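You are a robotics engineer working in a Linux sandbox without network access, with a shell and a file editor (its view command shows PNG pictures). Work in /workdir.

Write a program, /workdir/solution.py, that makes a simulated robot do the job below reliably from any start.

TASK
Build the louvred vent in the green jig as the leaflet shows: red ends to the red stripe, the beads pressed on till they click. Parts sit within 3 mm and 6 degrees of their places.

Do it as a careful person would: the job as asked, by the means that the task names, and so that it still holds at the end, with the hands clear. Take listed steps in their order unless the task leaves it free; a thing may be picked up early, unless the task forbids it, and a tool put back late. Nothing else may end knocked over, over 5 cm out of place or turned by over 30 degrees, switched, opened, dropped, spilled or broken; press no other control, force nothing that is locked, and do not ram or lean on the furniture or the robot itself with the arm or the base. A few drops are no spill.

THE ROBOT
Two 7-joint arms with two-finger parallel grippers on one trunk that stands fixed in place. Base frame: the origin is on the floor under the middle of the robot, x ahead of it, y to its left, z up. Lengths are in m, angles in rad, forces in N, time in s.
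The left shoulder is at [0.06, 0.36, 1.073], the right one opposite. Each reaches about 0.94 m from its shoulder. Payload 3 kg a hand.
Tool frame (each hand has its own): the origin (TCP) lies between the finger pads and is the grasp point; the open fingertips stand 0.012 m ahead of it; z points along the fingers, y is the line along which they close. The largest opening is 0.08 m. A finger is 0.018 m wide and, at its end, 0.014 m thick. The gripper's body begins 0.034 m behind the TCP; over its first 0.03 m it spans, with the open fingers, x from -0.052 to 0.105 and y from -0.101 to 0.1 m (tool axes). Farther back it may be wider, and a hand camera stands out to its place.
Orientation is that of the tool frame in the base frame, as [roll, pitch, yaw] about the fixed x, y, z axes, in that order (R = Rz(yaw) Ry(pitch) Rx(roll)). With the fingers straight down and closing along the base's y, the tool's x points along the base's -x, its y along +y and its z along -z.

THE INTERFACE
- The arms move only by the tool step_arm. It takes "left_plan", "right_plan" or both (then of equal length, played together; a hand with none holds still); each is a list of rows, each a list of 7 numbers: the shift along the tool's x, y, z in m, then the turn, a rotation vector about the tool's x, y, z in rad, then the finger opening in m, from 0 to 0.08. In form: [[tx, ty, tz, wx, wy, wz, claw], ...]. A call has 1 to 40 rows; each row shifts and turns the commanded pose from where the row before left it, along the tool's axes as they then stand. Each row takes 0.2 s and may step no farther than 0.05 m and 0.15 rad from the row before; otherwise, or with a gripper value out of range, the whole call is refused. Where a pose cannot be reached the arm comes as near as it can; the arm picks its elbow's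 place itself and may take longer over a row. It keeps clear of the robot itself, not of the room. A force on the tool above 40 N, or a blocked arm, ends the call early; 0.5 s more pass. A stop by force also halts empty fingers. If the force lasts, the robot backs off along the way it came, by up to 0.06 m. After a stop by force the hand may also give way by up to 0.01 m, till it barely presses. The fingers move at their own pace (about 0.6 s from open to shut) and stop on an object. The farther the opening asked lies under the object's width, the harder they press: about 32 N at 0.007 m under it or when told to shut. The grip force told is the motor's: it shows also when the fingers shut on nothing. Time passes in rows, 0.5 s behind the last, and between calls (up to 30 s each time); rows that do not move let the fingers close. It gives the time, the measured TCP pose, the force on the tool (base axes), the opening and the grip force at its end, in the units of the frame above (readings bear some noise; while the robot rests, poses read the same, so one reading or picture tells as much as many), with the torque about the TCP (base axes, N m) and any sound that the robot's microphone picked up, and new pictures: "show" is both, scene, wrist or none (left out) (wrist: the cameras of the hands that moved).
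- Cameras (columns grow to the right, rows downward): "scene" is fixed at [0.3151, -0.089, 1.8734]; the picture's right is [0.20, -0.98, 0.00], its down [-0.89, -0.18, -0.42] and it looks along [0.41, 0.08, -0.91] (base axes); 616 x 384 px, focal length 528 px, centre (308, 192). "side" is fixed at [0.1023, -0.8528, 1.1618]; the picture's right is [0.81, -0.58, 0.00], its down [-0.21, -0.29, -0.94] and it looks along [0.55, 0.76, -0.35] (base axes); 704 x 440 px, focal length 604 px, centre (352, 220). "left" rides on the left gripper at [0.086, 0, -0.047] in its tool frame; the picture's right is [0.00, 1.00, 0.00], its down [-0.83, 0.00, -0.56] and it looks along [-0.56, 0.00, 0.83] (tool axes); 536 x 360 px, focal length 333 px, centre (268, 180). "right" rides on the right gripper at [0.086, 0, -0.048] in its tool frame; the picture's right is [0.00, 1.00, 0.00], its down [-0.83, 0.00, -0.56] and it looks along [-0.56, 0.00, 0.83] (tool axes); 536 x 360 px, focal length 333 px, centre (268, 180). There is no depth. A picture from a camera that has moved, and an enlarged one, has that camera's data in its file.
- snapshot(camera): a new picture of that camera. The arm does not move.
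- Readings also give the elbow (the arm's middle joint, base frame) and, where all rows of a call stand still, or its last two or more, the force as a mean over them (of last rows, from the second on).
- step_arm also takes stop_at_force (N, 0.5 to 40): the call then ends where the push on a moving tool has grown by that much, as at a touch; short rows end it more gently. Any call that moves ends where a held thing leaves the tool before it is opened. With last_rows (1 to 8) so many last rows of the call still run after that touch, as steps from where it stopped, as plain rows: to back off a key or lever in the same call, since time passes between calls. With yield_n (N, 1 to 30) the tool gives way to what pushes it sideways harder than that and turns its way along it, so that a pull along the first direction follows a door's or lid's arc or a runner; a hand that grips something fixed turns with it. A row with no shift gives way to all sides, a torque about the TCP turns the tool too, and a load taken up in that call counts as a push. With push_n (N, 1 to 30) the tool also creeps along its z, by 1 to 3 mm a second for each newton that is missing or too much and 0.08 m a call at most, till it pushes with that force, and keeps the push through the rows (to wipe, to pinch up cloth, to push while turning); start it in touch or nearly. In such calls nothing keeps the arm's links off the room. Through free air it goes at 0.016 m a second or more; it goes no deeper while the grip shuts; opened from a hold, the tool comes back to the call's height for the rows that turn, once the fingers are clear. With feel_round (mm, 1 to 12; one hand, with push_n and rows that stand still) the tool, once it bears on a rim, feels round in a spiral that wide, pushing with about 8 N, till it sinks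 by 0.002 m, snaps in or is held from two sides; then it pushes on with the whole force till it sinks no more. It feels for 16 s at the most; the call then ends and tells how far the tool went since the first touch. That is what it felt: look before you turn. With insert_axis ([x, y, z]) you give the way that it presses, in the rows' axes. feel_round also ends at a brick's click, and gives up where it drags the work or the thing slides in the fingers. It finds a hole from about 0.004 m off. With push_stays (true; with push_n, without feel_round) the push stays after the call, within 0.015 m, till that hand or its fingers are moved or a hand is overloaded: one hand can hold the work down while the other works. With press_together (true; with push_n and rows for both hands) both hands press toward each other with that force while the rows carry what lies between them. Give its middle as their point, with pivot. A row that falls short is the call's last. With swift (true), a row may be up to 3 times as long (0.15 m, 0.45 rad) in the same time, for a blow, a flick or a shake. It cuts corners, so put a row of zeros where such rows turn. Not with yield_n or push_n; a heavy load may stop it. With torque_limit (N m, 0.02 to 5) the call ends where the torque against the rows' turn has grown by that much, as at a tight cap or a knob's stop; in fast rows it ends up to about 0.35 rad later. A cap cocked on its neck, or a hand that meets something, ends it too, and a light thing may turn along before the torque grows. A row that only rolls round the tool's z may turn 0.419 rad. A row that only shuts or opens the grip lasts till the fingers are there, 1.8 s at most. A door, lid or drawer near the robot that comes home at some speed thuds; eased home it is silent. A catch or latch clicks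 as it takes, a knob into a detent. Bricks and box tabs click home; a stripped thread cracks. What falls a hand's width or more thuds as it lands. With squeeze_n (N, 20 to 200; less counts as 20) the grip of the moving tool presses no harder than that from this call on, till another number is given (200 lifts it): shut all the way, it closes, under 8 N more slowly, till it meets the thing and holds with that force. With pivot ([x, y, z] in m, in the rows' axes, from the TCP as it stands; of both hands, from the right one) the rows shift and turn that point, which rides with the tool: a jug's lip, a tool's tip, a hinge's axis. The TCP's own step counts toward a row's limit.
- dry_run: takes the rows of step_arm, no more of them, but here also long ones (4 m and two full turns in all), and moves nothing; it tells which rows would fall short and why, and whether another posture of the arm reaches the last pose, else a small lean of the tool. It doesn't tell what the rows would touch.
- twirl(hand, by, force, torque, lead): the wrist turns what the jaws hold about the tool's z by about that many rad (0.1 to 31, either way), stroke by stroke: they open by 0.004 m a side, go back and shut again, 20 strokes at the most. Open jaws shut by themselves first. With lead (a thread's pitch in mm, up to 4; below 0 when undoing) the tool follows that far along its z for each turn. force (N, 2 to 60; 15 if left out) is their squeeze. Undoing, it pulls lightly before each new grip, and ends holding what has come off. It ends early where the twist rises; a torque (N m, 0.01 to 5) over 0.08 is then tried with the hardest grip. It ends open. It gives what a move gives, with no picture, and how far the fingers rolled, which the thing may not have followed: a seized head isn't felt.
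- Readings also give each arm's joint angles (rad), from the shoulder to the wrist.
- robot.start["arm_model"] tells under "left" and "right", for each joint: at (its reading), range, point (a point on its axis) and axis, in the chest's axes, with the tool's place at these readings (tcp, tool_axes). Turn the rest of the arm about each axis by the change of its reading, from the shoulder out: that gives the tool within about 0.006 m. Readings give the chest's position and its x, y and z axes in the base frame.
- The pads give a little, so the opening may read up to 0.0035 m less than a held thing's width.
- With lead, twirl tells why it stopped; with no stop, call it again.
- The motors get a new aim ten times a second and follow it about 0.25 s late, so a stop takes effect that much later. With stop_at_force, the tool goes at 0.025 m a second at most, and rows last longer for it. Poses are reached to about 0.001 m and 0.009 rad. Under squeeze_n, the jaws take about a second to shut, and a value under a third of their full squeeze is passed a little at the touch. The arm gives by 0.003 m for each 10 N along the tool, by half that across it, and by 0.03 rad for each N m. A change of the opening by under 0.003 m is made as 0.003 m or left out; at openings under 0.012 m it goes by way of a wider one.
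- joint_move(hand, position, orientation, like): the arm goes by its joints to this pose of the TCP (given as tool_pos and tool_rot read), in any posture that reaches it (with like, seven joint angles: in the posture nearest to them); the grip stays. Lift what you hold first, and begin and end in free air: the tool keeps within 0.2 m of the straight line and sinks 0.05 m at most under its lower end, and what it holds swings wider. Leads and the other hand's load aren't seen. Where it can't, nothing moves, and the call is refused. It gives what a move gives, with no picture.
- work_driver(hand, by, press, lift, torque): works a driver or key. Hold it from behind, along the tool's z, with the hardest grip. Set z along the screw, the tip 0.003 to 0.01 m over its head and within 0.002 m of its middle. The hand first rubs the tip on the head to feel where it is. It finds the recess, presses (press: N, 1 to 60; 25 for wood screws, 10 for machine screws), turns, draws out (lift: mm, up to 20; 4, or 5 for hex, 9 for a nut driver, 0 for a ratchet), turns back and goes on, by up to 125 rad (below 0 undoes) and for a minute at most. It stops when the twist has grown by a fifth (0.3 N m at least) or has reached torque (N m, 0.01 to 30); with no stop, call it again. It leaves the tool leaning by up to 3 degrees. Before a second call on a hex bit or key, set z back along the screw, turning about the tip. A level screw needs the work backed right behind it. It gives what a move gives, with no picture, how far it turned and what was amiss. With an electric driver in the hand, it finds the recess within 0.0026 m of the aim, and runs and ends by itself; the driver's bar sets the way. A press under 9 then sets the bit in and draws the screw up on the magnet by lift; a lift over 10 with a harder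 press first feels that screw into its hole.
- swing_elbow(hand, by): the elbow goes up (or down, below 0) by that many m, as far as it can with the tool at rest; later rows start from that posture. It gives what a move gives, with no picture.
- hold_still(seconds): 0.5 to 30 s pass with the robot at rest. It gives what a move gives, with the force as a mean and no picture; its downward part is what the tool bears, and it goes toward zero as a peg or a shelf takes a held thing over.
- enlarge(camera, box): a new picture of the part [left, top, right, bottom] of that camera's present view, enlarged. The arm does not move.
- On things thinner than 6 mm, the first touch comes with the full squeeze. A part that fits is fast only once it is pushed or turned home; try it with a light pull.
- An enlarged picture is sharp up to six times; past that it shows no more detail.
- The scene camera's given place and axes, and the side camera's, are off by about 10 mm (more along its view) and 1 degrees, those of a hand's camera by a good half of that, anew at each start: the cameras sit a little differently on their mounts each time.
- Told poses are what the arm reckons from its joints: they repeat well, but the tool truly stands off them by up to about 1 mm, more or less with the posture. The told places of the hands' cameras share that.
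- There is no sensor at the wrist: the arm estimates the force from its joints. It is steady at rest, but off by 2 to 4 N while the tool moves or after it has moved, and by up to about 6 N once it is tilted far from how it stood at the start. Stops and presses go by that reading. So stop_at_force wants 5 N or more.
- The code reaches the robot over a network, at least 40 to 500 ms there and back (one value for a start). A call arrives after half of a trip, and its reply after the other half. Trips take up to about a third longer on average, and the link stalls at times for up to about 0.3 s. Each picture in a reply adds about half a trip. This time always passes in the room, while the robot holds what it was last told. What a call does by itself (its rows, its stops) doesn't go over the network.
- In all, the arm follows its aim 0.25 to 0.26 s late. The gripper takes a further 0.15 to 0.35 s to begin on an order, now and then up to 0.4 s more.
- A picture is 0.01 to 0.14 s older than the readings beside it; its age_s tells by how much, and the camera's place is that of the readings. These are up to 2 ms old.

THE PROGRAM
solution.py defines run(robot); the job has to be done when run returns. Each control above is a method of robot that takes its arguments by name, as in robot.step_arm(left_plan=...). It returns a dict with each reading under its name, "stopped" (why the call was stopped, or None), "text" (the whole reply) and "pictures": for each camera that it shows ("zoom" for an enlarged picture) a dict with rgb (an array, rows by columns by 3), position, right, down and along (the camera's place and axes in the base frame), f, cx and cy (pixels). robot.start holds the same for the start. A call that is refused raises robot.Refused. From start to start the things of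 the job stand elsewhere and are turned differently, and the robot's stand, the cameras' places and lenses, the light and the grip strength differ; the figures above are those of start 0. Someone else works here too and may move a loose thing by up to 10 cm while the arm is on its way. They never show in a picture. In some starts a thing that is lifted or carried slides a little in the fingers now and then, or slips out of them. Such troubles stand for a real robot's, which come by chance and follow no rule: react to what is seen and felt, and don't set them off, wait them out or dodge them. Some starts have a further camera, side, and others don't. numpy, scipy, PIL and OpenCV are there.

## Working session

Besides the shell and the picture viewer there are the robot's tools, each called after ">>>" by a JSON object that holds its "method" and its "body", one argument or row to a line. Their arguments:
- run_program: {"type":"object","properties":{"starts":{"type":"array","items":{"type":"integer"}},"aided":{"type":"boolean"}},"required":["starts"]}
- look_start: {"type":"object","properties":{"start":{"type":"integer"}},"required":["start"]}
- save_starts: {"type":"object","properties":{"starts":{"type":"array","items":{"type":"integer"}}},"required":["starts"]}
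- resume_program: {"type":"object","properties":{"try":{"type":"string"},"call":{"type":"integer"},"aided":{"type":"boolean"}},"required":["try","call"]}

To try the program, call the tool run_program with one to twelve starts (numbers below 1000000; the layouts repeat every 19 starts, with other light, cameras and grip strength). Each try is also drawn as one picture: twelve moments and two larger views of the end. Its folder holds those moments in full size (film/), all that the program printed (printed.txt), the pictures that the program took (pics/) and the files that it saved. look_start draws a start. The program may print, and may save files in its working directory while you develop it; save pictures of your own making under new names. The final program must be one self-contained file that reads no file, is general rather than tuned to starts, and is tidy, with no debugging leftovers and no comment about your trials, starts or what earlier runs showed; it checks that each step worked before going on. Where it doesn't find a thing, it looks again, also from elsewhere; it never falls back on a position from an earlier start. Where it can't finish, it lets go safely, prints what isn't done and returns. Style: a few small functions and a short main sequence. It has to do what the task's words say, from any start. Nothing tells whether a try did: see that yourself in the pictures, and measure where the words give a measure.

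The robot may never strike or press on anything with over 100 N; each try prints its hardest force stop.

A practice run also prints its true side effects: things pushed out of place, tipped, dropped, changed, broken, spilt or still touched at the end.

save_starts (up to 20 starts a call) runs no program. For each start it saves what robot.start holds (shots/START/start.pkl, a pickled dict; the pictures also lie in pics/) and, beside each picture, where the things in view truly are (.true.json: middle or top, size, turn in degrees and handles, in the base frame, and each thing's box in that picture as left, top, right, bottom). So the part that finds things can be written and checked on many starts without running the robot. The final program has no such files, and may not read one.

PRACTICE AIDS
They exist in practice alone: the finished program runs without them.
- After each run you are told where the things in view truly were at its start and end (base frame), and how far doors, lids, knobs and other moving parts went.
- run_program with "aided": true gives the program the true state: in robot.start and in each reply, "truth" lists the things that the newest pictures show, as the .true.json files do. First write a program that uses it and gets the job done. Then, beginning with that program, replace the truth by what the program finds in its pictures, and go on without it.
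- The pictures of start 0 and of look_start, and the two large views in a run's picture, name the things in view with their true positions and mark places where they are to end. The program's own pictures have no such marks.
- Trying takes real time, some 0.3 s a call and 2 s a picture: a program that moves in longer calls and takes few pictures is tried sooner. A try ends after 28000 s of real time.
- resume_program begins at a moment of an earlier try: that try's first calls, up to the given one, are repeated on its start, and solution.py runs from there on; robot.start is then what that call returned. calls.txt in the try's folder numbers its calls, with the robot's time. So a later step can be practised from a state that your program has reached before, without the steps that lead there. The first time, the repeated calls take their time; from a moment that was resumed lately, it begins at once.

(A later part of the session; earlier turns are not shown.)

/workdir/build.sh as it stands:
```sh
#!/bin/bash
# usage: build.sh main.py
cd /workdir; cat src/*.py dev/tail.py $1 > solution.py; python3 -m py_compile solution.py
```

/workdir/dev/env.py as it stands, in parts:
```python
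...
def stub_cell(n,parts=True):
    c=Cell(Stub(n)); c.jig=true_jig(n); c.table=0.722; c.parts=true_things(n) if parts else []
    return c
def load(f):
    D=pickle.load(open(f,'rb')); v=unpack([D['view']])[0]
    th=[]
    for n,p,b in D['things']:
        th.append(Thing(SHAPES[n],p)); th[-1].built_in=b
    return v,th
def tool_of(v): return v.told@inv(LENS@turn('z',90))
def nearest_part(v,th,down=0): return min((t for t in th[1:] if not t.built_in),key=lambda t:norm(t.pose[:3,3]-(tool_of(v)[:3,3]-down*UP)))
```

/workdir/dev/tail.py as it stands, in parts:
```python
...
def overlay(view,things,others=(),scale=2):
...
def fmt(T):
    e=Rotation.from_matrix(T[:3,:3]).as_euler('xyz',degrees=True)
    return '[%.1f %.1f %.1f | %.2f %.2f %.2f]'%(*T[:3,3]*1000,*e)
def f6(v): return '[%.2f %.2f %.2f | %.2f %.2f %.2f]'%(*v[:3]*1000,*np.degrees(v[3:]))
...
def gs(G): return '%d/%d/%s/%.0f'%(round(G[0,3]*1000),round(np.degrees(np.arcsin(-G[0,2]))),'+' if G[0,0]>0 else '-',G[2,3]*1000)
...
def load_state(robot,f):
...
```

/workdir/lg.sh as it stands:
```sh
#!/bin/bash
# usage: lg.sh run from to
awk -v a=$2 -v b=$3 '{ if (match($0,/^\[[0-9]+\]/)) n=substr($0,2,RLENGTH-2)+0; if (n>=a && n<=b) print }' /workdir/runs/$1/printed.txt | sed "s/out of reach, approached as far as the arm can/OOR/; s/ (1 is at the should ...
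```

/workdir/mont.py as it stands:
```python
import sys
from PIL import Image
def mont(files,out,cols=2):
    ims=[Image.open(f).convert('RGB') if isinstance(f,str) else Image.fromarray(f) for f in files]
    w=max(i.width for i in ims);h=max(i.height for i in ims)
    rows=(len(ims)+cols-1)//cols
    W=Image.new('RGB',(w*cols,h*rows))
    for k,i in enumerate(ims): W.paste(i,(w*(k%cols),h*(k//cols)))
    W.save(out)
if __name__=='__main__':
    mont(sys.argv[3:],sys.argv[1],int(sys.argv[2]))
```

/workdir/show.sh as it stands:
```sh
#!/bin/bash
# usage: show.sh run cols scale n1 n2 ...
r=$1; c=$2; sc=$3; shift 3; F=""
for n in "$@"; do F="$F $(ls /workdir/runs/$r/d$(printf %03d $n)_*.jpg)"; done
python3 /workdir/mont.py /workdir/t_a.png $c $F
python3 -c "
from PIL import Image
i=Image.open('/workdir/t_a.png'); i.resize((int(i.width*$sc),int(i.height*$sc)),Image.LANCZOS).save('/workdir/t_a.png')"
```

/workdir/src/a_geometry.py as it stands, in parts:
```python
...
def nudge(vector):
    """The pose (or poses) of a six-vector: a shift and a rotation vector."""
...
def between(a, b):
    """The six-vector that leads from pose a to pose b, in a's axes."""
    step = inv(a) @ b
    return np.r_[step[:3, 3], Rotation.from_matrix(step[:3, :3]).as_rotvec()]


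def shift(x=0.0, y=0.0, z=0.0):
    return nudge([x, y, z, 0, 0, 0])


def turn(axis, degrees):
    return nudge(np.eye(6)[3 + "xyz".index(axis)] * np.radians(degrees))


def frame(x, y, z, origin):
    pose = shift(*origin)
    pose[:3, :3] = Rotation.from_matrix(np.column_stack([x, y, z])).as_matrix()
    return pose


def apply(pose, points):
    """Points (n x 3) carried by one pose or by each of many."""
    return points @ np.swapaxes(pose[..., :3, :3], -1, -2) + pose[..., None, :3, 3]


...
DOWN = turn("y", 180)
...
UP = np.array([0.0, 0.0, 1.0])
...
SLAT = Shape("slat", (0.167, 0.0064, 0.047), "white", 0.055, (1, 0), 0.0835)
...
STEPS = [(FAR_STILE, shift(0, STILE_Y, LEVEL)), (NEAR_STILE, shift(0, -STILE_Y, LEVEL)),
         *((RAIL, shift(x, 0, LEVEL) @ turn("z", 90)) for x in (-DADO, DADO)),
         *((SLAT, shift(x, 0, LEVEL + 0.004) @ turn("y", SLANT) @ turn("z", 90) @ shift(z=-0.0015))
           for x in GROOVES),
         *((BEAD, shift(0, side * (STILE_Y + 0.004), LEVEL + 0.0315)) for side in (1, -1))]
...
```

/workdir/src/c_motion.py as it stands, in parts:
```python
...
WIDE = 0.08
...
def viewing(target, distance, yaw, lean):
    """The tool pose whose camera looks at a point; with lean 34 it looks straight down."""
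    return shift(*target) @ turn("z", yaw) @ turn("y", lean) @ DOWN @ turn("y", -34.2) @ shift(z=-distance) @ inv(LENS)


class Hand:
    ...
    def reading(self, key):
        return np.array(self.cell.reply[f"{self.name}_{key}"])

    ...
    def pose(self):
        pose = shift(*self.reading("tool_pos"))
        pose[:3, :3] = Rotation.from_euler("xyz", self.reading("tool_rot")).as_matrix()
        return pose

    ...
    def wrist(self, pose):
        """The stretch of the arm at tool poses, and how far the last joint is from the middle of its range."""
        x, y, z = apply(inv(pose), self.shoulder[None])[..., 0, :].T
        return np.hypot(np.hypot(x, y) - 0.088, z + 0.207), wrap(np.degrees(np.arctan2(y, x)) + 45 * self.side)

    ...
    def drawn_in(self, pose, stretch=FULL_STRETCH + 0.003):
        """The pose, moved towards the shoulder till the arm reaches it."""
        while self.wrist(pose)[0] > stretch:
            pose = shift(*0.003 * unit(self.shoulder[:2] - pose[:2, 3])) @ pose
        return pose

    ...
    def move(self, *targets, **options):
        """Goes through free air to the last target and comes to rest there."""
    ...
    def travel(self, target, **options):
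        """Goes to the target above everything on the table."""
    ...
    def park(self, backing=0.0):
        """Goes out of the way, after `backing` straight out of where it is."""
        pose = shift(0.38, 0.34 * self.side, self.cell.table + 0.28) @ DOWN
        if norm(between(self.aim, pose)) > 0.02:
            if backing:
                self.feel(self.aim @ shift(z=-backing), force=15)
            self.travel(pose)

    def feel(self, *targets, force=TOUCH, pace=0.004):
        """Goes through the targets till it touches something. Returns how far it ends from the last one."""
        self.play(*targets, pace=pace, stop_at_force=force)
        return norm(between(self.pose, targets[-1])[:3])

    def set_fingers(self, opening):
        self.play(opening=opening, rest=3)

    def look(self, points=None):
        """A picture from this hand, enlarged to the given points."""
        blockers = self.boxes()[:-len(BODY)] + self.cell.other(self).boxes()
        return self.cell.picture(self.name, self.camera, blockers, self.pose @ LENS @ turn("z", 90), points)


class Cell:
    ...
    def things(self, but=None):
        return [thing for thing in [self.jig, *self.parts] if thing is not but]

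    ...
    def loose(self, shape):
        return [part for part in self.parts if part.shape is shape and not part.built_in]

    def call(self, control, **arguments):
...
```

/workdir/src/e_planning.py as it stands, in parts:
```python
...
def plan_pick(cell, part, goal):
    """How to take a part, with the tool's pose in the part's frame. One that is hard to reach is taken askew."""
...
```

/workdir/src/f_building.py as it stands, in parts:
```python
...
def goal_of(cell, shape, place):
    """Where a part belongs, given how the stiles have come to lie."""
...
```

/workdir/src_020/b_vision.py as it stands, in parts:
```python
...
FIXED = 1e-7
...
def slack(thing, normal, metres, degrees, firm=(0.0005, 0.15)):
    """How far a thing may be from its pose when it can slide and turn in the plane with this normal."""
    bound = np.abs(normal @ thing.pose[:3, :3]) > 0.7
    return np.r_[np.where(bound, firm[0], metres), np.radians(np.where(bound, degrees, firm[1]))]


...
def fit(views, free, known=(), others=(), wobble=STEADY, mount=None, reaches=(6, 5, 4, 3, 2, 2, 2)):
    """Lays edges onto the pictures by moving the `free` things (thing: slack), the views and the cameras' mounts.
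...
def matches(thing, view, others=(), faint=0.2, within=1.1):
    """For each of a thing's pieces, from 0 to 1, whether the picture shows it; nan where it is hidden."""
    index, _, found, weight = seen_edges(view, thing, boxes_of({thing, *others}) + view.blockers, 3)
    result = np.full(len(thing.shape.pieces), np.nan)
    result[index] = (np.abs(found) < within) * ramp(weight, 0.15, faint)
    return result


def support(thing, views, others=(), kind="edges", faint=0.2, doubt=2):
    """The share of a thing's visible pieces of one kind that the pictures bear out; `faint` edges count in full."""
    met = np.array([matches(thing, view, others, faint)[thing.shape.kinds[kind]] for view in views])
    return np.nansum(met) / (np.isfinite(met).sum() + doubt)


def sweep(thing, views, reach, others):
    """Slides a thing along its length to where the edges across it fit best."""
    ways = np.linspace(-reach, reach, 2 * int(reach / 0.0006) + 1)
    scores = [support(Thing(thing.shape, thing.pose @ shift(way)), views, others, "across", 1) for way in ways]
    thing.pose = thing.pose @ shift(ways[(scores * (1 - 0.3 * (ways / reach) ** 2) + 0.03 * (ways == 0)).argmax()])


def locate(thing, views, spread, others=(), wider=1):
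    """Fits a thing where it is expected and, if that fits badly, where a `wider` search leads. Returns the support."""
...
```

View /workdir/t_a.png

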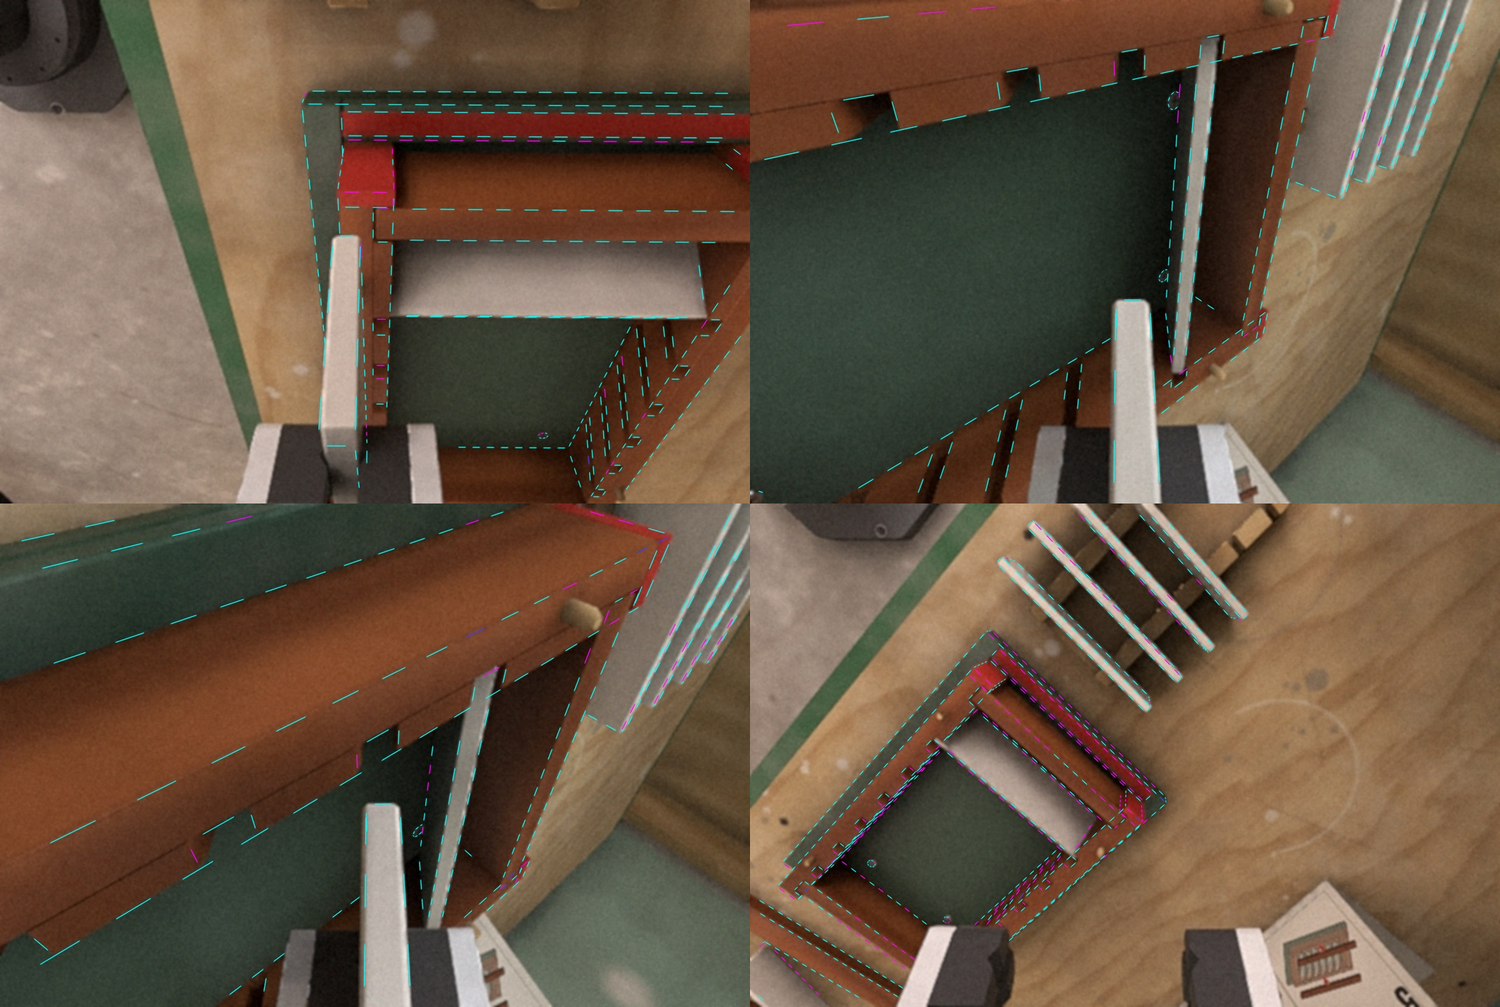

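```bash
cd /workdir; cat > t.py <<'E'
from dev.env import *
v,th=load('runs/021_start23/d027_measure.pkl')
part=nearest_part(v,th); T=tool_of(v); others=[t for t in th if t is not part]
fitted=part.pose.copy()
carried=fitted@inv(nudge(np.r_[np.array([2.02,-1.33,-12.24])/1000,np.radians([-0.36,8.10,-0.24])]))
ims=[]
def rep(n):
    print(n,f6(between(carried,part.pose)),'%.2f %.2f'%(support(part,[v],others),support(part,[v],others,'across',0.5,0.01)), matches(part,v,others,0.5)[SLAT.kinds['across']])
    ims.append(overlay(v,[part],th,3)[400:,550:1000])
rep('fitted')
part.pose=carried; rep('carried')
spread = slack(part, T[:3, 1], 0.001, 0.5, (0.0005, 0.2)) * (2, 1, 1, 1, 1, 1)
fit([v],{part:spread},others=others,wobble=FIXED); rep('fit')
sweep(part,[v],0.008,others); rep('sweep')
fit([v],{part:spread},others=others,wobble=FIXED,reaches=(3,2,2)); rep('fit2')
ims.append(cv2.resize(v.rgb,None,fx=3,fy=3,interpolation=cv2.INTER_CUBIC)[400:,550:1000])
Image.fromarray(np.hstack([ims[0],ims[1],ims[4],ims[5]])).save('t_a.png')
E
python3 t.py
```

```text
fitted [2.02 -1.33 -12.24 | -0.36 8.10 -0.24] 0.83 1.00 [nan  1. nan  1.]
carried [0.00 0.00 0.00 | -0.00 0.00 -0.00] 0.23 0.00 [nan  0. nan  0.]
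fit [-0.01 -0.76 -0.58 | -0.24 -0.23 -0.03] 0.72 1.00 [nan  1. nan  1.]
sweep [-0.01 -0.76 -0.58 | -0.24 -0.23 -0.03] 0.72 1.00 [nan  1. nan  1.]
fit2 [0.21 -0.79 -0.80 | -0.41 -0.21 -0.03] 0.72 1.00 [nan  1. nan  1.]
```

View /workdir/t_a.png

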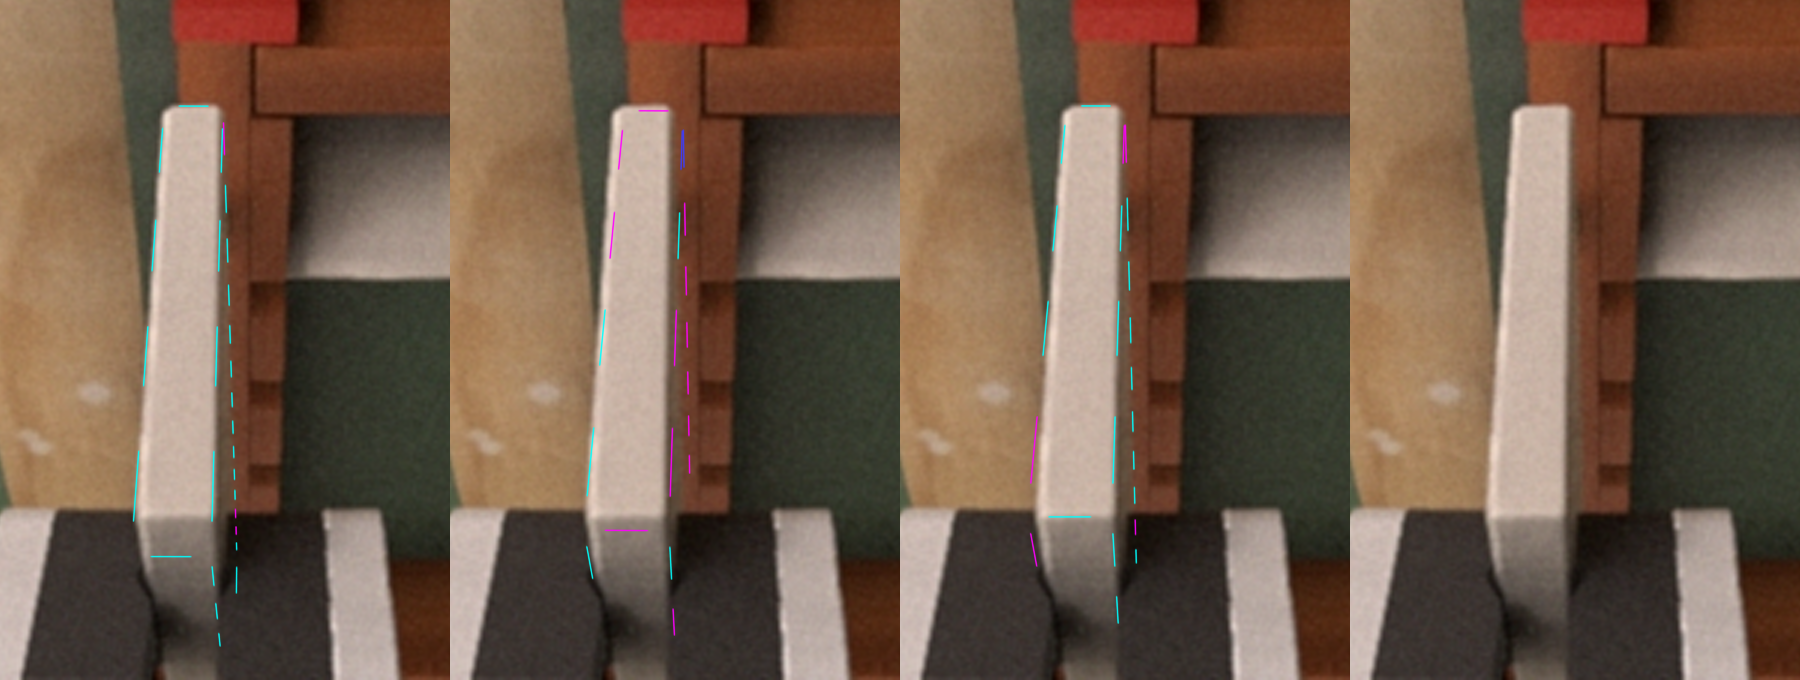

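```bash
cd /workdir; ./lg.sh 021_start33 132 140; sed -n 132,146p runs/021_start33/calls.txt | tr '\n' ';'; ls runs/021_start33/film runs/021_start24/film | tr '\n' ' '; ls runs/021_start33 runs/021_start24 runs/021_start35| grep jpg | tr '\n' ' ' | sed 's/.jpg//g; s/d0//g'
```

```text
[132]   inspect 0.96 [-0.12 0.57 -1.25 | 2.26 -0.08 0.02]
[132] == step 3 t=234
[132] pick left end rail 50/-30/+/20 skew 36 open 58
[135]   seen 0.94 [0.90 -1.23 -0.09 | -0.06 -0.03 0.17]
Trouble: the left hand missed the end rail.
132 233.9 s snapshot;133 239.3 s step_arm;134 240.3 s step_arm;135 240.4 s snapshot;136 241.5 s step_arm;137 243.9 s step_arm;138 245.3 s step_arm;139 246.9 s hold_still;140 248.8 s step_arm;141 251.6 s step_arm;142 258.0 s step_arm;143 259.0 s step_arm;144 259.8 s step_arm;145 263.5 s step_arm;146 264.5 s step_arm;runs/021_start24/film: 00_0s.png 01_36s.png 02_68s.png 03_109s.png 04_139s.png 05_201s.png 06_251s.png 07_347s.png 08_431s.png 09_599s.png 10_700s.png 11_811s.png  runs/021_start33/film: 00_0s.png 01_29s.png 02_59s.png 03_76s.png 04_104s.png 05_128s.png 06_164s.png 07_208s.png 08_263s.png 09_310s.png 10_403s.png 11_489s.png 01_pick 02_measure 03_sight 04_sight 05_inspect 06_pick 07_measure 08_sight 09_sight 10_inspect 11_pick 12_measure 13_sight 14_sight 15_inspect 16_pick 17_measure 18_sight 19_sight 20_inspect 21_survey 22_survey 23_survey 24_survey 25_survey 26_survey 27_pick 28_survey 29_survey 30_survey 31_survey 32_survey 33_survey 34_pick 35_survey 36_survey 37_survey 38_survey 39_survey 40_survey 41_pick 42_measure 43_sight 44_sight 45_inspect 46_pick 47_measure 48_sight 49_sight 50_inspect 51_pick 52_measure 53_sight 54_sight 55_inspect 56_pick 57_measure 58_sight 59_sight 60_inspect 61_pick 62_measure 63_sight 64_sight 65_inspect 66_pick 67_measure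 68_sight 69_sight 70_inspect 71_pick 72_measure 73_sight 74_sight 75_inspect 76_pick 77_measure 78_sight 79_sight 80_inspect 81_pick 82_measure 83_sight 84_sight 85_inspect 01_pick 02_measure 03_sight 04_sight 05_measure 06_sight 07_sight 08_measure 09_sight 10_sight 11_inspect 12_pick 13_measure 14_sight 15_sight 16_measure 17_sight 18_sight 19_inspect 20_pick 21_measure 22_sight 23_sight 24_inspect 25_pick 26_survey 27_survey 28_survey 29_survey 30_survey 31_survey 32_survey 33_survey 34_survey 35_survey 36_survey 37_survey 38_pick 39_survey 40_survey 41_survey 42_survey 43_survey 44_survey 45_pick 46_survey 47_survey 48_survey 49_survey 50_survey 51_survey 01_pick 02_measure 03_sight 04_sight 05_inspect 06_pick 07_measure 08_sight 09_sight 10_measure 11_sight 12_sight 13_inspect 14_pick 15_measure 16_sight 17_sight 18_inspect 19_survey 20_survey 21_survey 22_survey 23_survey 24_survey 25_inspect 26_pick 27_survey 28_survey 29_survey 30_survey 31_survey 32_survey 33_survey 34_survey 35_survey 36_survey 37_survey 38_survey 
```

```bash
cd /workdir; cat > dev/m_x.py <<'E'
def snap(cell,name,point,cam='scene',half=40):
    w=cell.robot.start['pictures'][cam]; T=frame(*(w[k] for k in ("right","down","along","position")))
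    l=apply(inv(T),np.array([point]))[0]; u,v=np.array([w['cx'],w['cy']])+w['f']*l[:2]/l[2]
    p=cell.robot.enlarge(camera=cam,box=[int(u-half*1.6),int(v-half),int(u+half*1.6),int(v+half)])['pictures']['zoom']
    cv2.imwrite(name+'.jpg',p['rgb'][...,::-1])
def run(robot):
    import json
    cfg=json.load(open('/workdir/dev/cfg.json'))
    cell,k=load_state(robot,'/workdir/runs/'+cfg['state'])
    print(list(cell.robot.start['pictures']))
    shape,place=STEPS[k]; goal=goal_of(cell,shape,place)
    part=cell.loose(shape)[0]; pick=plan_pick(cell,part,goal); hand=pick.hand
    print(pick.skew,gs(pick.grip),fmt(pick.pose@inv(pick.grip)),pick.opening)
    cell.right.travel(cell.right.drawn_in(viewing(part.pose[:3,3],0.3,-150,-15),0.7))
    hand.travel(shift(z=0.07)@part.pose@pick.pose,opening=pick.opening)
    view=hand.look(); locate(part,[view],slack(part,UP,0.002,1,(0.0004,0.1)),cell.things(part))
    pose=part.pose@pick.pose
    hand.move(shift(z=0.035)@pose); print(hand.feel(pose,force=9))
    def show(n):
        print(n,'gap %.1f'%(hand.reading('finger_gap')*1000),hand.reading('grip_force'),hand.reading('contact_force'),f6(between(pose,hand.pose)))
        cv2.imwrite('x%d_r.jpg'%n,cell.right.look().rgb[...,::-1]); cv2.imwrite('x%d_l.jpg'%n,hand.look().rgb[...,::-1])
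    show(0)
    hand.set_fingers(0); show(1)
    hand.move(shift(z=0.01)@pose,pace=0.004); show(2)
    hand.move(shift(z=0.04)@pose,pace=0.01); show(3)
E
echo '{"until":12,"state":"021_start35/state03.pkl"}' > dev/cfg.json; ./build.sh dev/m_x.py
```

```text
(no output)
```

>>> {"method": "resume_program", "body": {
  "try": "021_start35",
  "call": 139
}}

```text
start 35: the program crashed; ended at 262 s after 3 calls; force stops 0; side effects: none; picture: runs/022_start35/film.png
truly, at the start (base frame, m): near stile middle [0.877, -0.251, 0.751], turned -10.0 degrees; far stile middle [0.709, -0.322, 0.751], turned 2.0 degrees; end rail middle [0.915, 0.125, 0.747], turned -16.0 degrees; end rail middle [0.838, 0.317, 0.747], turned -19.0 degrees; louvre slat middle [0.655, 0.405, 0.751], turned -90.0 degrees; louvre slat middle [0.655, 0.369, 0.751], turned -90.0 degrees; louvre slat middle [0.655, 0.333, 0.751], turned -90.0 degrees; louvre slat middle [0.655, 0.297, 0.751], turned -90.0 degrees; louvre slat middle [0.655, 0.261, 0.751], turned -90.0 degrees; louvre slat middle [0.655, 0.225, 0.751], turned -90.0 degrees; face bead middle [0.778, -0.384, 0.728], turned 4.0 degrees; face bead middle [0.818, -0.503, 0.728], turned -11.0 degrees
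truly, at the end (base frame, m): near stile middle [0.622, 0.001, 0.761], turned -90.0 degrees; far stile middle [0.798, -0.001, 0.761], turned -90.0 degrees; end rail middle [0.915, 0.125, 0.747], turned -16.0 degrees; end rail middle [0.709, 0.134, 0.757], turned -91.0 degrees; louvre slat middle [0.655, 0.405, 0.751], turned -90.0 degrees; louvre slat middle [0.655, 0.369, 0.751], turned -90.0 degrees; louvre slat middle [0.655, 0.333, 0.751], turned -90.0 degrees; louvre slat middle [0.655, 0.297, 0.751], turned -90.0 degrees; louvre slat middle [0.655, 0.261, 0.751], turned -90.0 degrees; louvre slat middle [0.655, 0.225, 0.751], turned -90.0 degrees; face bead middle [0.778, -0.384, 0.728], turned 4.0 degrees; face bead middle [0.818, -0.503, 0.728], turned -11.0 degrees; vent leaflet middle [1.107, 0.077, 0.855], turned -100.0 degrees
['scene', 'right', 'left', 'side']
42.720018726587654 38/10/+/28 [1.3 -25.7 12.9 | -39.03 9.58 11.60] 0.06108800749063506
[140]    ! ['right hand OOR: row 25 (row 25: the arm would meet the other arm; short by 0.008 m and 0.07 rad)']
[141]    ! ['right hand OOR: row 5 (row 5: the arm would meet the other arm; short by 0.017 m and 0.105 rad)']
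[142]    ! ['right hand OOR: row 1 (row 1: the arm would meet the other arm; short by 0.017 m and 0.105 rad)']
Traceback (most recent call last):
  File "solution.py", line 1409, in run
    cell.right.travel(cell.right.drawn_in(viewing(part.pose[:3,3],0.3,-150,-15),0.7))
    ~~~~~~~~~~~~~~~~~^^^^^^^^^^^^^^^^^^^^^^^^^^^^^^^^^^^^^^^^^^^^^^^^^^^^^^^^^^^^^^^^
  File "solution.py", line 616, in travel
    self.move(*ends, target, **options)
    ~~~~~~~~~^^^^^^^^^^^^^^^^^^^^^^^^^^
  File "solution.py", line 601, in move
    raise Trouble(f"the {self.name} hand falls short")
<run_path>.Trouble: the right hand falls short
```

```bash
cd /workdir; python3 - <<'E'
s=open('dev/m_x.py').read()
s=s.replace("    cell.right.travel(cell.right.drawn_in(viewing(part.pose[:3,3],0.3,-150,-15),0.7))\n","    cell.right.park()\n")
s=s.replace("cv2.imwrite('x%d_r.jpg'%n,cell.right.look().rgb[...,::-1]);","snap(cell,'x%d_r'%n,part.pose[:3,3]+(0,0,0.02),'side',36);")
open('dev/m_x.py','w').write(s)
E
./build.sh dev/m_x.py
```

```text
(no output)
```

>>> {"method": "resume_program", "body": {
  "try": "021_start35",
  "call": 139
}}

```text
start 35: the program ran to its end; ended at 265 s after 15 calls; force stops 0; side effects: none; picture: runs/023_start35/film.png
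truly, at the start (base frame, m): near stile middle [0.877, -0.251, 0.751], turned -10.0 degrees; far stile middle [0.709, -0.322, 0.751], turned 2.0 degrees; end rail middle [0.915, 0.125, 0.747], turned -16.0 degrees; end rail middle [0.838, 0.317, 0.747], turned -19.0 degrees; louvre slat middle [0.655, 0.405, 0.751], turned -90.0 degrees; louvre slat middle [0.655, 0.369, 0.751], turned -90.0 degrees; louvre slat middle [0.655, 0.333, 0.751], turned -90.0 degrees; louvre slat middle [0.655, 0.297, 0.751], turned -90.0 degrees; louvre slat middle [0.655, 0.261, 0.751], turned -90.0 degrees; louvre slat middle [0.655, 0.225, 0.751], turned -90.0 degrees; face bead middle [0.778, -0.384, 0.728], turned 4.0 degrees; face bead middle [0.818, -0.503, 0.728], turned -11.0 degrees
truly, at the end (base frame, m): near stile middle [0.622, 0.001, 0.761], turned -90.0 degrees; far stile middle [0.798, -0.001, 0.761], turned -90.0 degrees; end rail middle [0.941, 0.118, 0.73], turned -16.0 degrees; end rail middle [0.709, 0.134, 0.757], turned -91.0 degrees; louvre slat middle [0.655, 0.405, 0.751], turned -90.0 degrees; louvre slat middle [0.655, 0.369, 0.751], turned -90.0 degrees; louvre slat middle [0.655, 0.333, 0.751], turned -90.0 degrees; louvre slat middle [0.655, 0.297, 0.751], turned -90.0 degrees; louvre slat middle [0.655, 0.261, 0.751], turned -90.0 degrees; louvre slat middle [0.655, 0.225, 0.751], turned -90.0 degrees; face bead middle [0.778, -0.384, 0.728], turned 4.0 degrees; face bead middle [0.818, -0.503, 0.728], turned -11.0 degrees; vent leaflet middle [1.107, 0.077, 0.855], turned -100.0 degrees
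['scene', 'right', 'left', 'side']
42.720018726587654 38/10/+/28 [1.3 -25.7 12.9 | -39.03 9.58 11.60] 0.06108800749063506
0.0007286125264406178
0 gap 60.9 0.1 [-0.9  0.7 -0.6] [-0.63 0.23 -0.28 | -0.15 -0.25 0.18]
1 gap 0.0 33.2 [ 0.6  0.8 -0.5] [0.00 0.57 -0.24 | -0.04 -0.21 0.22]
2 gap 0.0 32.8 [-0.3  1.6  0.7] [-3.20 7.23 -7.43 | -0.15 -0.29 0.14]
3 gap 0.0 32.2 [-0.1  1.5 -0.8] [-12.14 25.80 -29.37 | -0.09 -0.21 0.22]
```

```bash
cd /workdir; R=runs/023_start35; python3 mont.py t_a.png 3 $R/x0_r.jpg $R/x1_r.jpg $R/x3_r.jpg $R/x0_l.jpg $R/x1_l.jpg $R/x3_l.jpg
```

```text
(no output)
```

View /workdir/t_a.png

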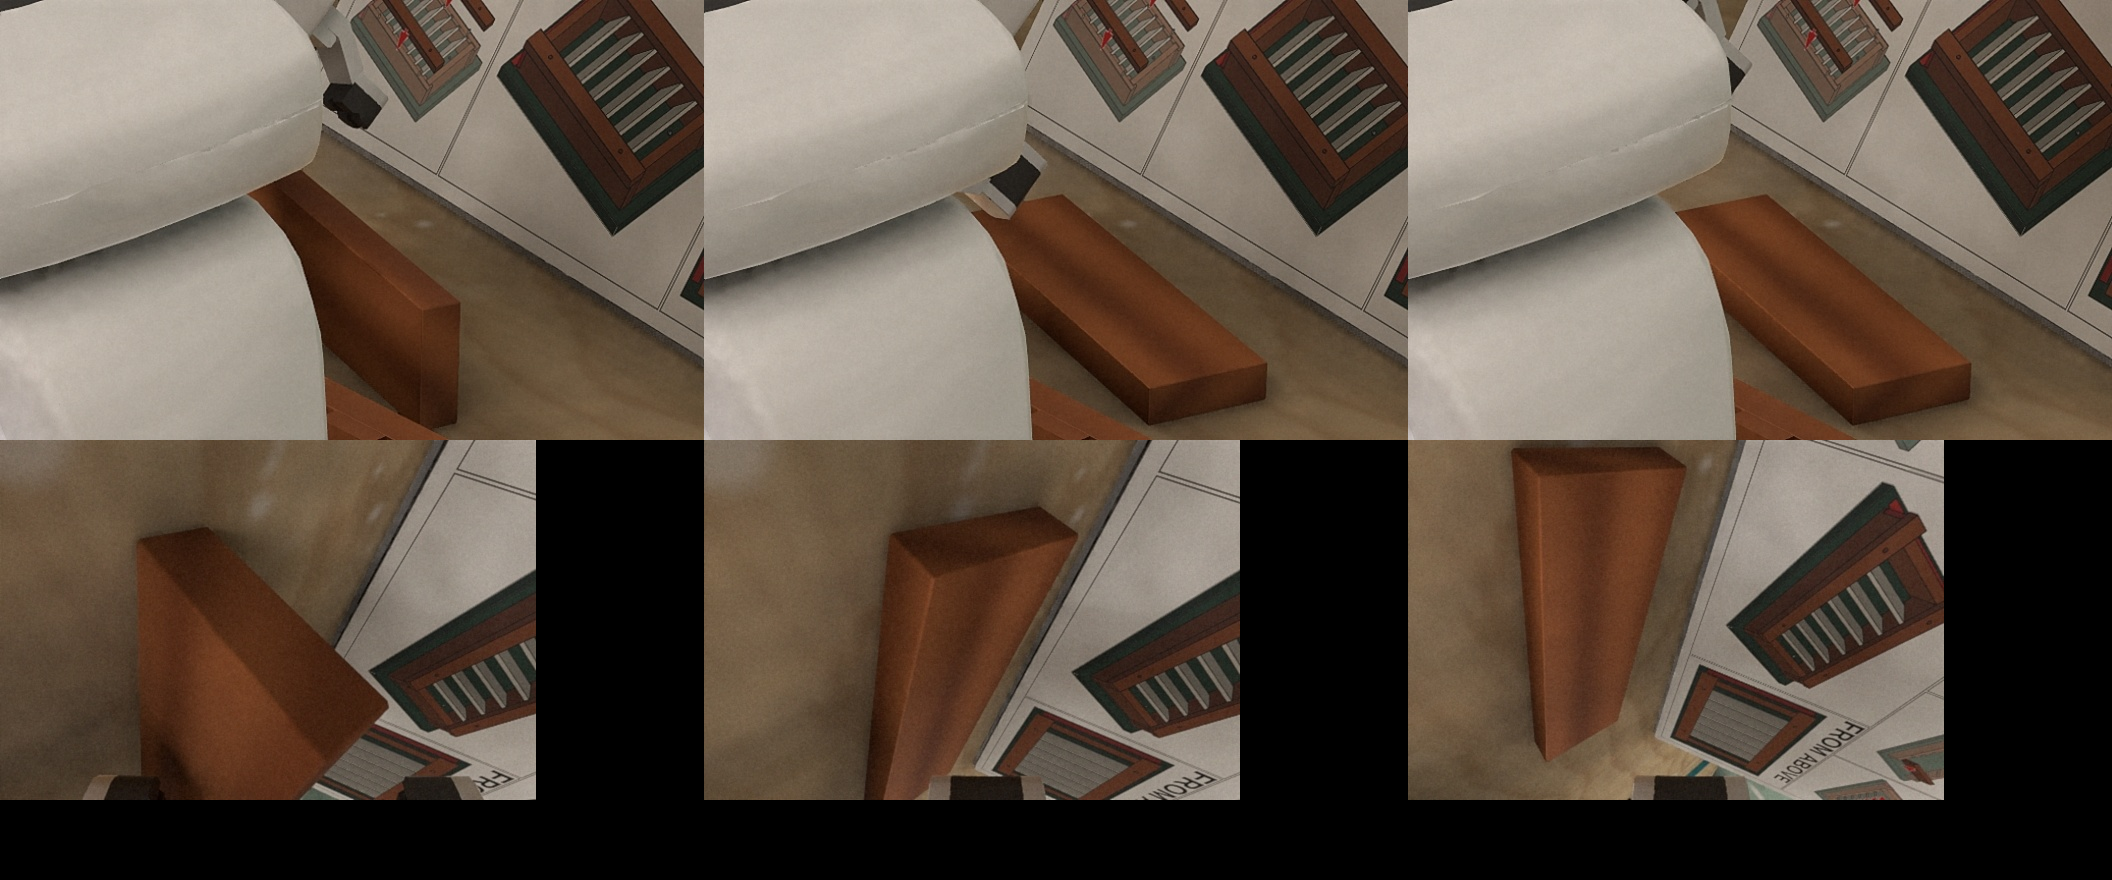

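```bash
cd /workdir; cat > t.py <<'E'
from dev.env import *
# least twist with no lean, for rolls up to a limit
for s in range(19):
    c=stub_cell(s)
    for p in c.parts:
        if p.shape is SLAT: continue
        res=[]
        for maxroll in (40,50,60):
            best=None
            for tw in sorted(range(-70,71,5),key=abs):
                P=[];I=[]
                lim=p.shape.half[0]-0.018
                for along in np.linspace(-lim,lim,7):
                    for roll in range(-maxroll,maxroll+1,10):
                        for yaw in (0,180):
                            P.append(p.pose@shift(along,0,max(p.shape.half[2]-0.008,0.008))@turn('z',tw)@turn('y',roll)@turn('z',yaw)@DOWN); I.append((along,roll,yaw))
                P=np.array(P)
                for h in c.hands:
                    st,tws=h.wrist(P); ok=(st<=0.714)&(np.abs(tws)<150)
                    if ok.any():
                        i=np.flatnonzero(ok)[st[ok].argmin()]; best=(h.name[0],tw,round(I[i][0]*1000),I[i][1],I[i][2],int(ok.sum())); break
                if best: break
            res.append(best)
        if res[0] is None or res[0][1]!=0: print(s,p.shape.name,fmt(p.pose),res)
E
python3 t.py
```

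```text
2 end rail [843.0 37.0 747.0 | 0.00 0.00 -92.00] [('l', 10, -66, -40, 0, 6), ('r', -10, 66, 50, 0, 2), ('r', -10, 66, 60, 0, 4)]
3 end rail [915.0 201.0 747.0 | 0.00 0.00 -72.00] [('l', 10, -66, -40, 0, 2), ('l', 5, -66, -50, 0, 2), ('l', 5, -66, -50, 0, 2)]
5 end rail [852.0 -8.0 747.0 | 0.00 0.00 89.00] [('r', -15, -66, -40, 0, 3), ('r', -10, -66, -50, 0, 2), ('r', -10, -66, -50, 0, 4)]
6 end rail [896.0 105.0 747.0 | 0.00 0.00 -77.00] [('l', 10, -66, -40, 180, 2), ('l', 5, -66, -50, 180, 2), ('l', 5, -66, -50, 180, 4)]
8 end rail [916.0 205.0 747.0 | 0.00 0.00 -129.00] [('l', -10, 66, 40, 0, 2), ('l', -5, 66, 50, 0, 2), ('l', -5, 66, 50, 0, 4)]
10 end rail [917.0 266.0 747.0 | 0.00 0.00 -70.00] [('l', 10, -66, -40, 0, 5), ('l', 5, -66, -50, 0, 2), ('l', 5, -66, -50, 0, 2)]
13 end rail [939.0 251.0 747.0 | 0.00 0.00 118.00] [('l', 10, 66, 40, 180, 1), ('l', 5, 66, 50, 180, 2), ('l', 5, 66, 60, 0, 4)]
14 end rail [889.0 88.0 747.0 | 0.00 0.00 67.00] [('l', -55, -22, -40, 0, 10), ('l', -45, 0, -50, 180, 4), ('l', -45, 0, -60, 0, 18)]
14 end rail [928.0 340.0 747.0 | 0.00 0.00 81.00] [('l', -45, -44, -40, 0, 8), ('l', -40, -44, -50, 0, 10), ('l', -40, -22, -60, 180, 22)]
16 end rail [915.0 125.0 747.0 | 0.00 0.00 74.00] [None, None, None]
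```

```bash
cd /workdir; ./show.sh 021_start24 2 0.7 16 17 19 20
```

```text
(no output)
```

View /workdir/t_a.png

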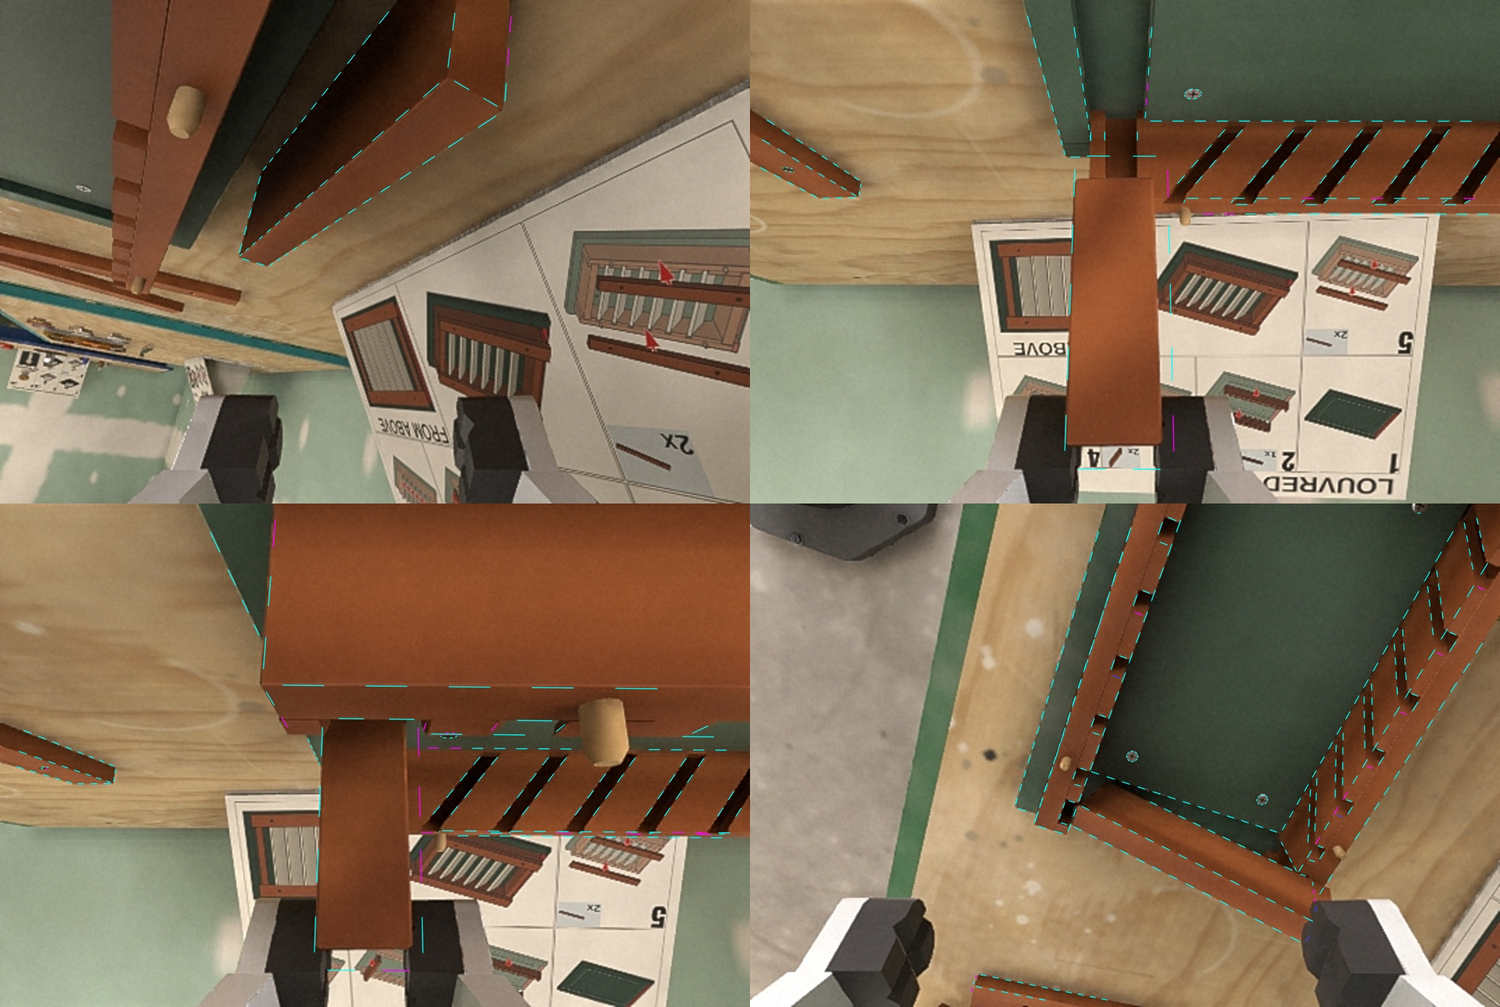

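```bash
cd /workdir; cat > dev/m_x.py <<'E'
def run(robot):
    import json
    cfg=json.load(open('/workdir/dev/cfg.json'))
    cell,k=load_state(robot,'/workdir/runs/'+cfg['state'])
    def j(n): print(n,[(h.name,h.reading('joint angles').round(2).tolist(),h.reading('elbow').round(2).tolist(),fmt(h.pose)) for h in cell.hands[1:]])
    for h in cell.hands: h.aim=h.pose
    j('now'); hand=cell.right
    goal=goal_of(cell,*STEPS[k])
    t=hand.drawn_in(viewing(goal[:3, 3], 0.3, -20 * hand.side, 12), 0.7)
    print(fmt(t))
    try: hand.travel(t,opening=WIDE)
    except Trouble as e: print(e)
    j('after')
    r=cell.call('joint_move',hand='right',position=t[:3,3].tolist(),orientation=Rotation.from_matrix(t[:3,:3]).as_euler('xyz').tolist(),like=[0.5,0.2,0,2,0,1.5,0]); print(r['text'][-400:]); j('jm')
    hand.aim=hand.pose
    hand.park(); j('park')
    hand.travel(t); j('again')
E
grep '== step' runs/021_start37/printed.txt | tr '\n' ' '; echo '{"until":12,"state":"021_start37/state08.pkl"}' > dev/cfg.json; ./build.sh dev/m_x.py
```

```text
[48] == step 0 t=103 [77] == step 1 t=172 [99] == step 2 t=220 [123] == step 3 t=267 [144] == step 4 t=306 [166] == step 5 t=347 [186] == step 6 t=386 [210] == step 7 t=444 [239] == step 8 t=509 [290] == step 9 t=616 [318] == step 10 t=681 [346] == step 11 t=744 [395] == step 12 t=843 
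```

>>> {"method": "resume_program", "body": {
  "try": "021_start37",
  "call": 262
}}

```text
start 37: the program ran to its end; ended at 584 s after 7 calls; force stops 0; side effects: none; picture: runs/024_start37/film.png
truly, at the start (base frame, m): near stile middle [0.834, -0.148, 0.751], turned 13.0 degrees; far stile middle [0.821, -0.287, 0.751], turned -6.0 degrees; end rail middle [0.788, 0.381, 0.747], turned 11.0 degrees; end rail middle [0.923, 0.401, 0.747], turned 149.0 degrees; louvre slat middle [0.655, 0.455, 0.751], turned -90.0 degrees; louvre slat middle [0.655, 0.419, 0.751], turned -90.0 degrees; louvre slat middle [0.655, 0.383, 0.751], turned -90.0 degrees; louvre slat middle [0.655, 0.347, 0.751], turned -90.0 degrees; louvre slat middle [0.655, 0.311, 0.751], turned -90.0 degrees; louvre slat middle [0.655, 0.275, 0.751], turned -90.0 degrees; face bead middle [0.741, -0.511, 0.728], turned -9.0 degrees; face bead middle [0.722, -0.392, 0.728], turned -6.0 degrees
truly, at the end (base frame, m): near stile middle [0.622, 0.051, 0.761], turned -90.0 degrees; far stile middle [0.798, 0.051, 0.761], turned -90.0 degrees; end rail middle [0.709, -0.084, 0.757], turned 90.0 degrees; end rail middle [0.709, 0.184, 0.757], turned 90.0 degrees; louvre slat middle [0.71, 0.141, 0.76], turned -90.0 degrees; louvre slat middle [0.71, 0.105, 0.76], turned -90.0 degrees; louvre slat middle [0.709, 0.069, 0.76], turned -90.0 degrees; louvre slat middle [0.709, 0.033, 0.76], turned -90.0 degrees; louvre slat middle [0.709, -0.003, 0.76], turned -90.0 degrees; louvre slat middle [0.655, 0.275, 0.751], turned -90.0 degrees; face bead middle [0.741, -0.511, 0.728], turned -9.0 degrees; face bead middle [0.722, -0.392, 0.728], turned -6.0 degrees
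now [('right', [2.7, -1.12, -2.22, 1.67, -0.19, 0.53, -1.34], [0.36, -0.43, 1.17], '[710.0 -60.1 827.8 | 179.56 40.28 -90.30]')]
[673.3 -16.1 973.6 | -180.00 -12.00 -160.00]
[240]    ! ['right hand OOR: row 16 (row 16: joint 1 at its end; short by 0.003 m and 0.087 rad)']
[241]    ! ['right hand OOR: row 1 (row 1: joint 1 at its end; short by 0.003 m and 0.087 rad)']
[242]    ! ['right hand OOR: row 1 (row 1: joint 1 at its end; short by 0.003 m and 0.087 rad)']
the right hand falls short
after [('right', [2.86, -1.33, -1.6, 1.25, -1.18, 1.7, 0.48], [0.38, -0.37, 1.15], '[676.7 -21.0 973.4 | 174.29 -7.79 -150.97]')]
s: [0.6734, -0.0166, 0.9731]
right_tool_rot: [-3.14, -0.213, -2.792]
right_contact_force: [-0.1, -1.0, 0.6]
right_ft_torque: [0.02, -0.1, 0.01]
right_finger_gap: 0.0802
right_grip_force: 0.1
right_joint angles: [0.506, 0.728, -0.005, 1.208, 0.035, 1.415, 0.143]
right_elbow: [0.2979, -0.2288, 1.254]
chest position: [0.0, 0.0001, 1.073]
chest axes: [[1.0, 0.0, 0.0], [0.0, 1.0, 0.0], [0.0, 0.0, 1.0]]
jm [('right', [0.51, 0.73, -0.0, 1.21, 0.04, 1.42, 0.14], [0.3, -0.23, 1.25], '[673.4 -16.6 973.1 | -179.91 -12.20 -159.97]')]
park [('right', [0.23, -0.65, -0.18, 2.87, -0.13, 0.92, 0.17], [-0.06, -0.4, 1.37], '[379.0 -339.3 1000.9 | 179.79 0.23 179.91]')]
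again [('right', [0.48, 0.72, 0.03, 1.22, 0.01, 1.41, 0.15], [0.3, -0.23, 1.26], '[673.3 -16.7 973.9 | -179.91 -11.92 -160.03]')]
```

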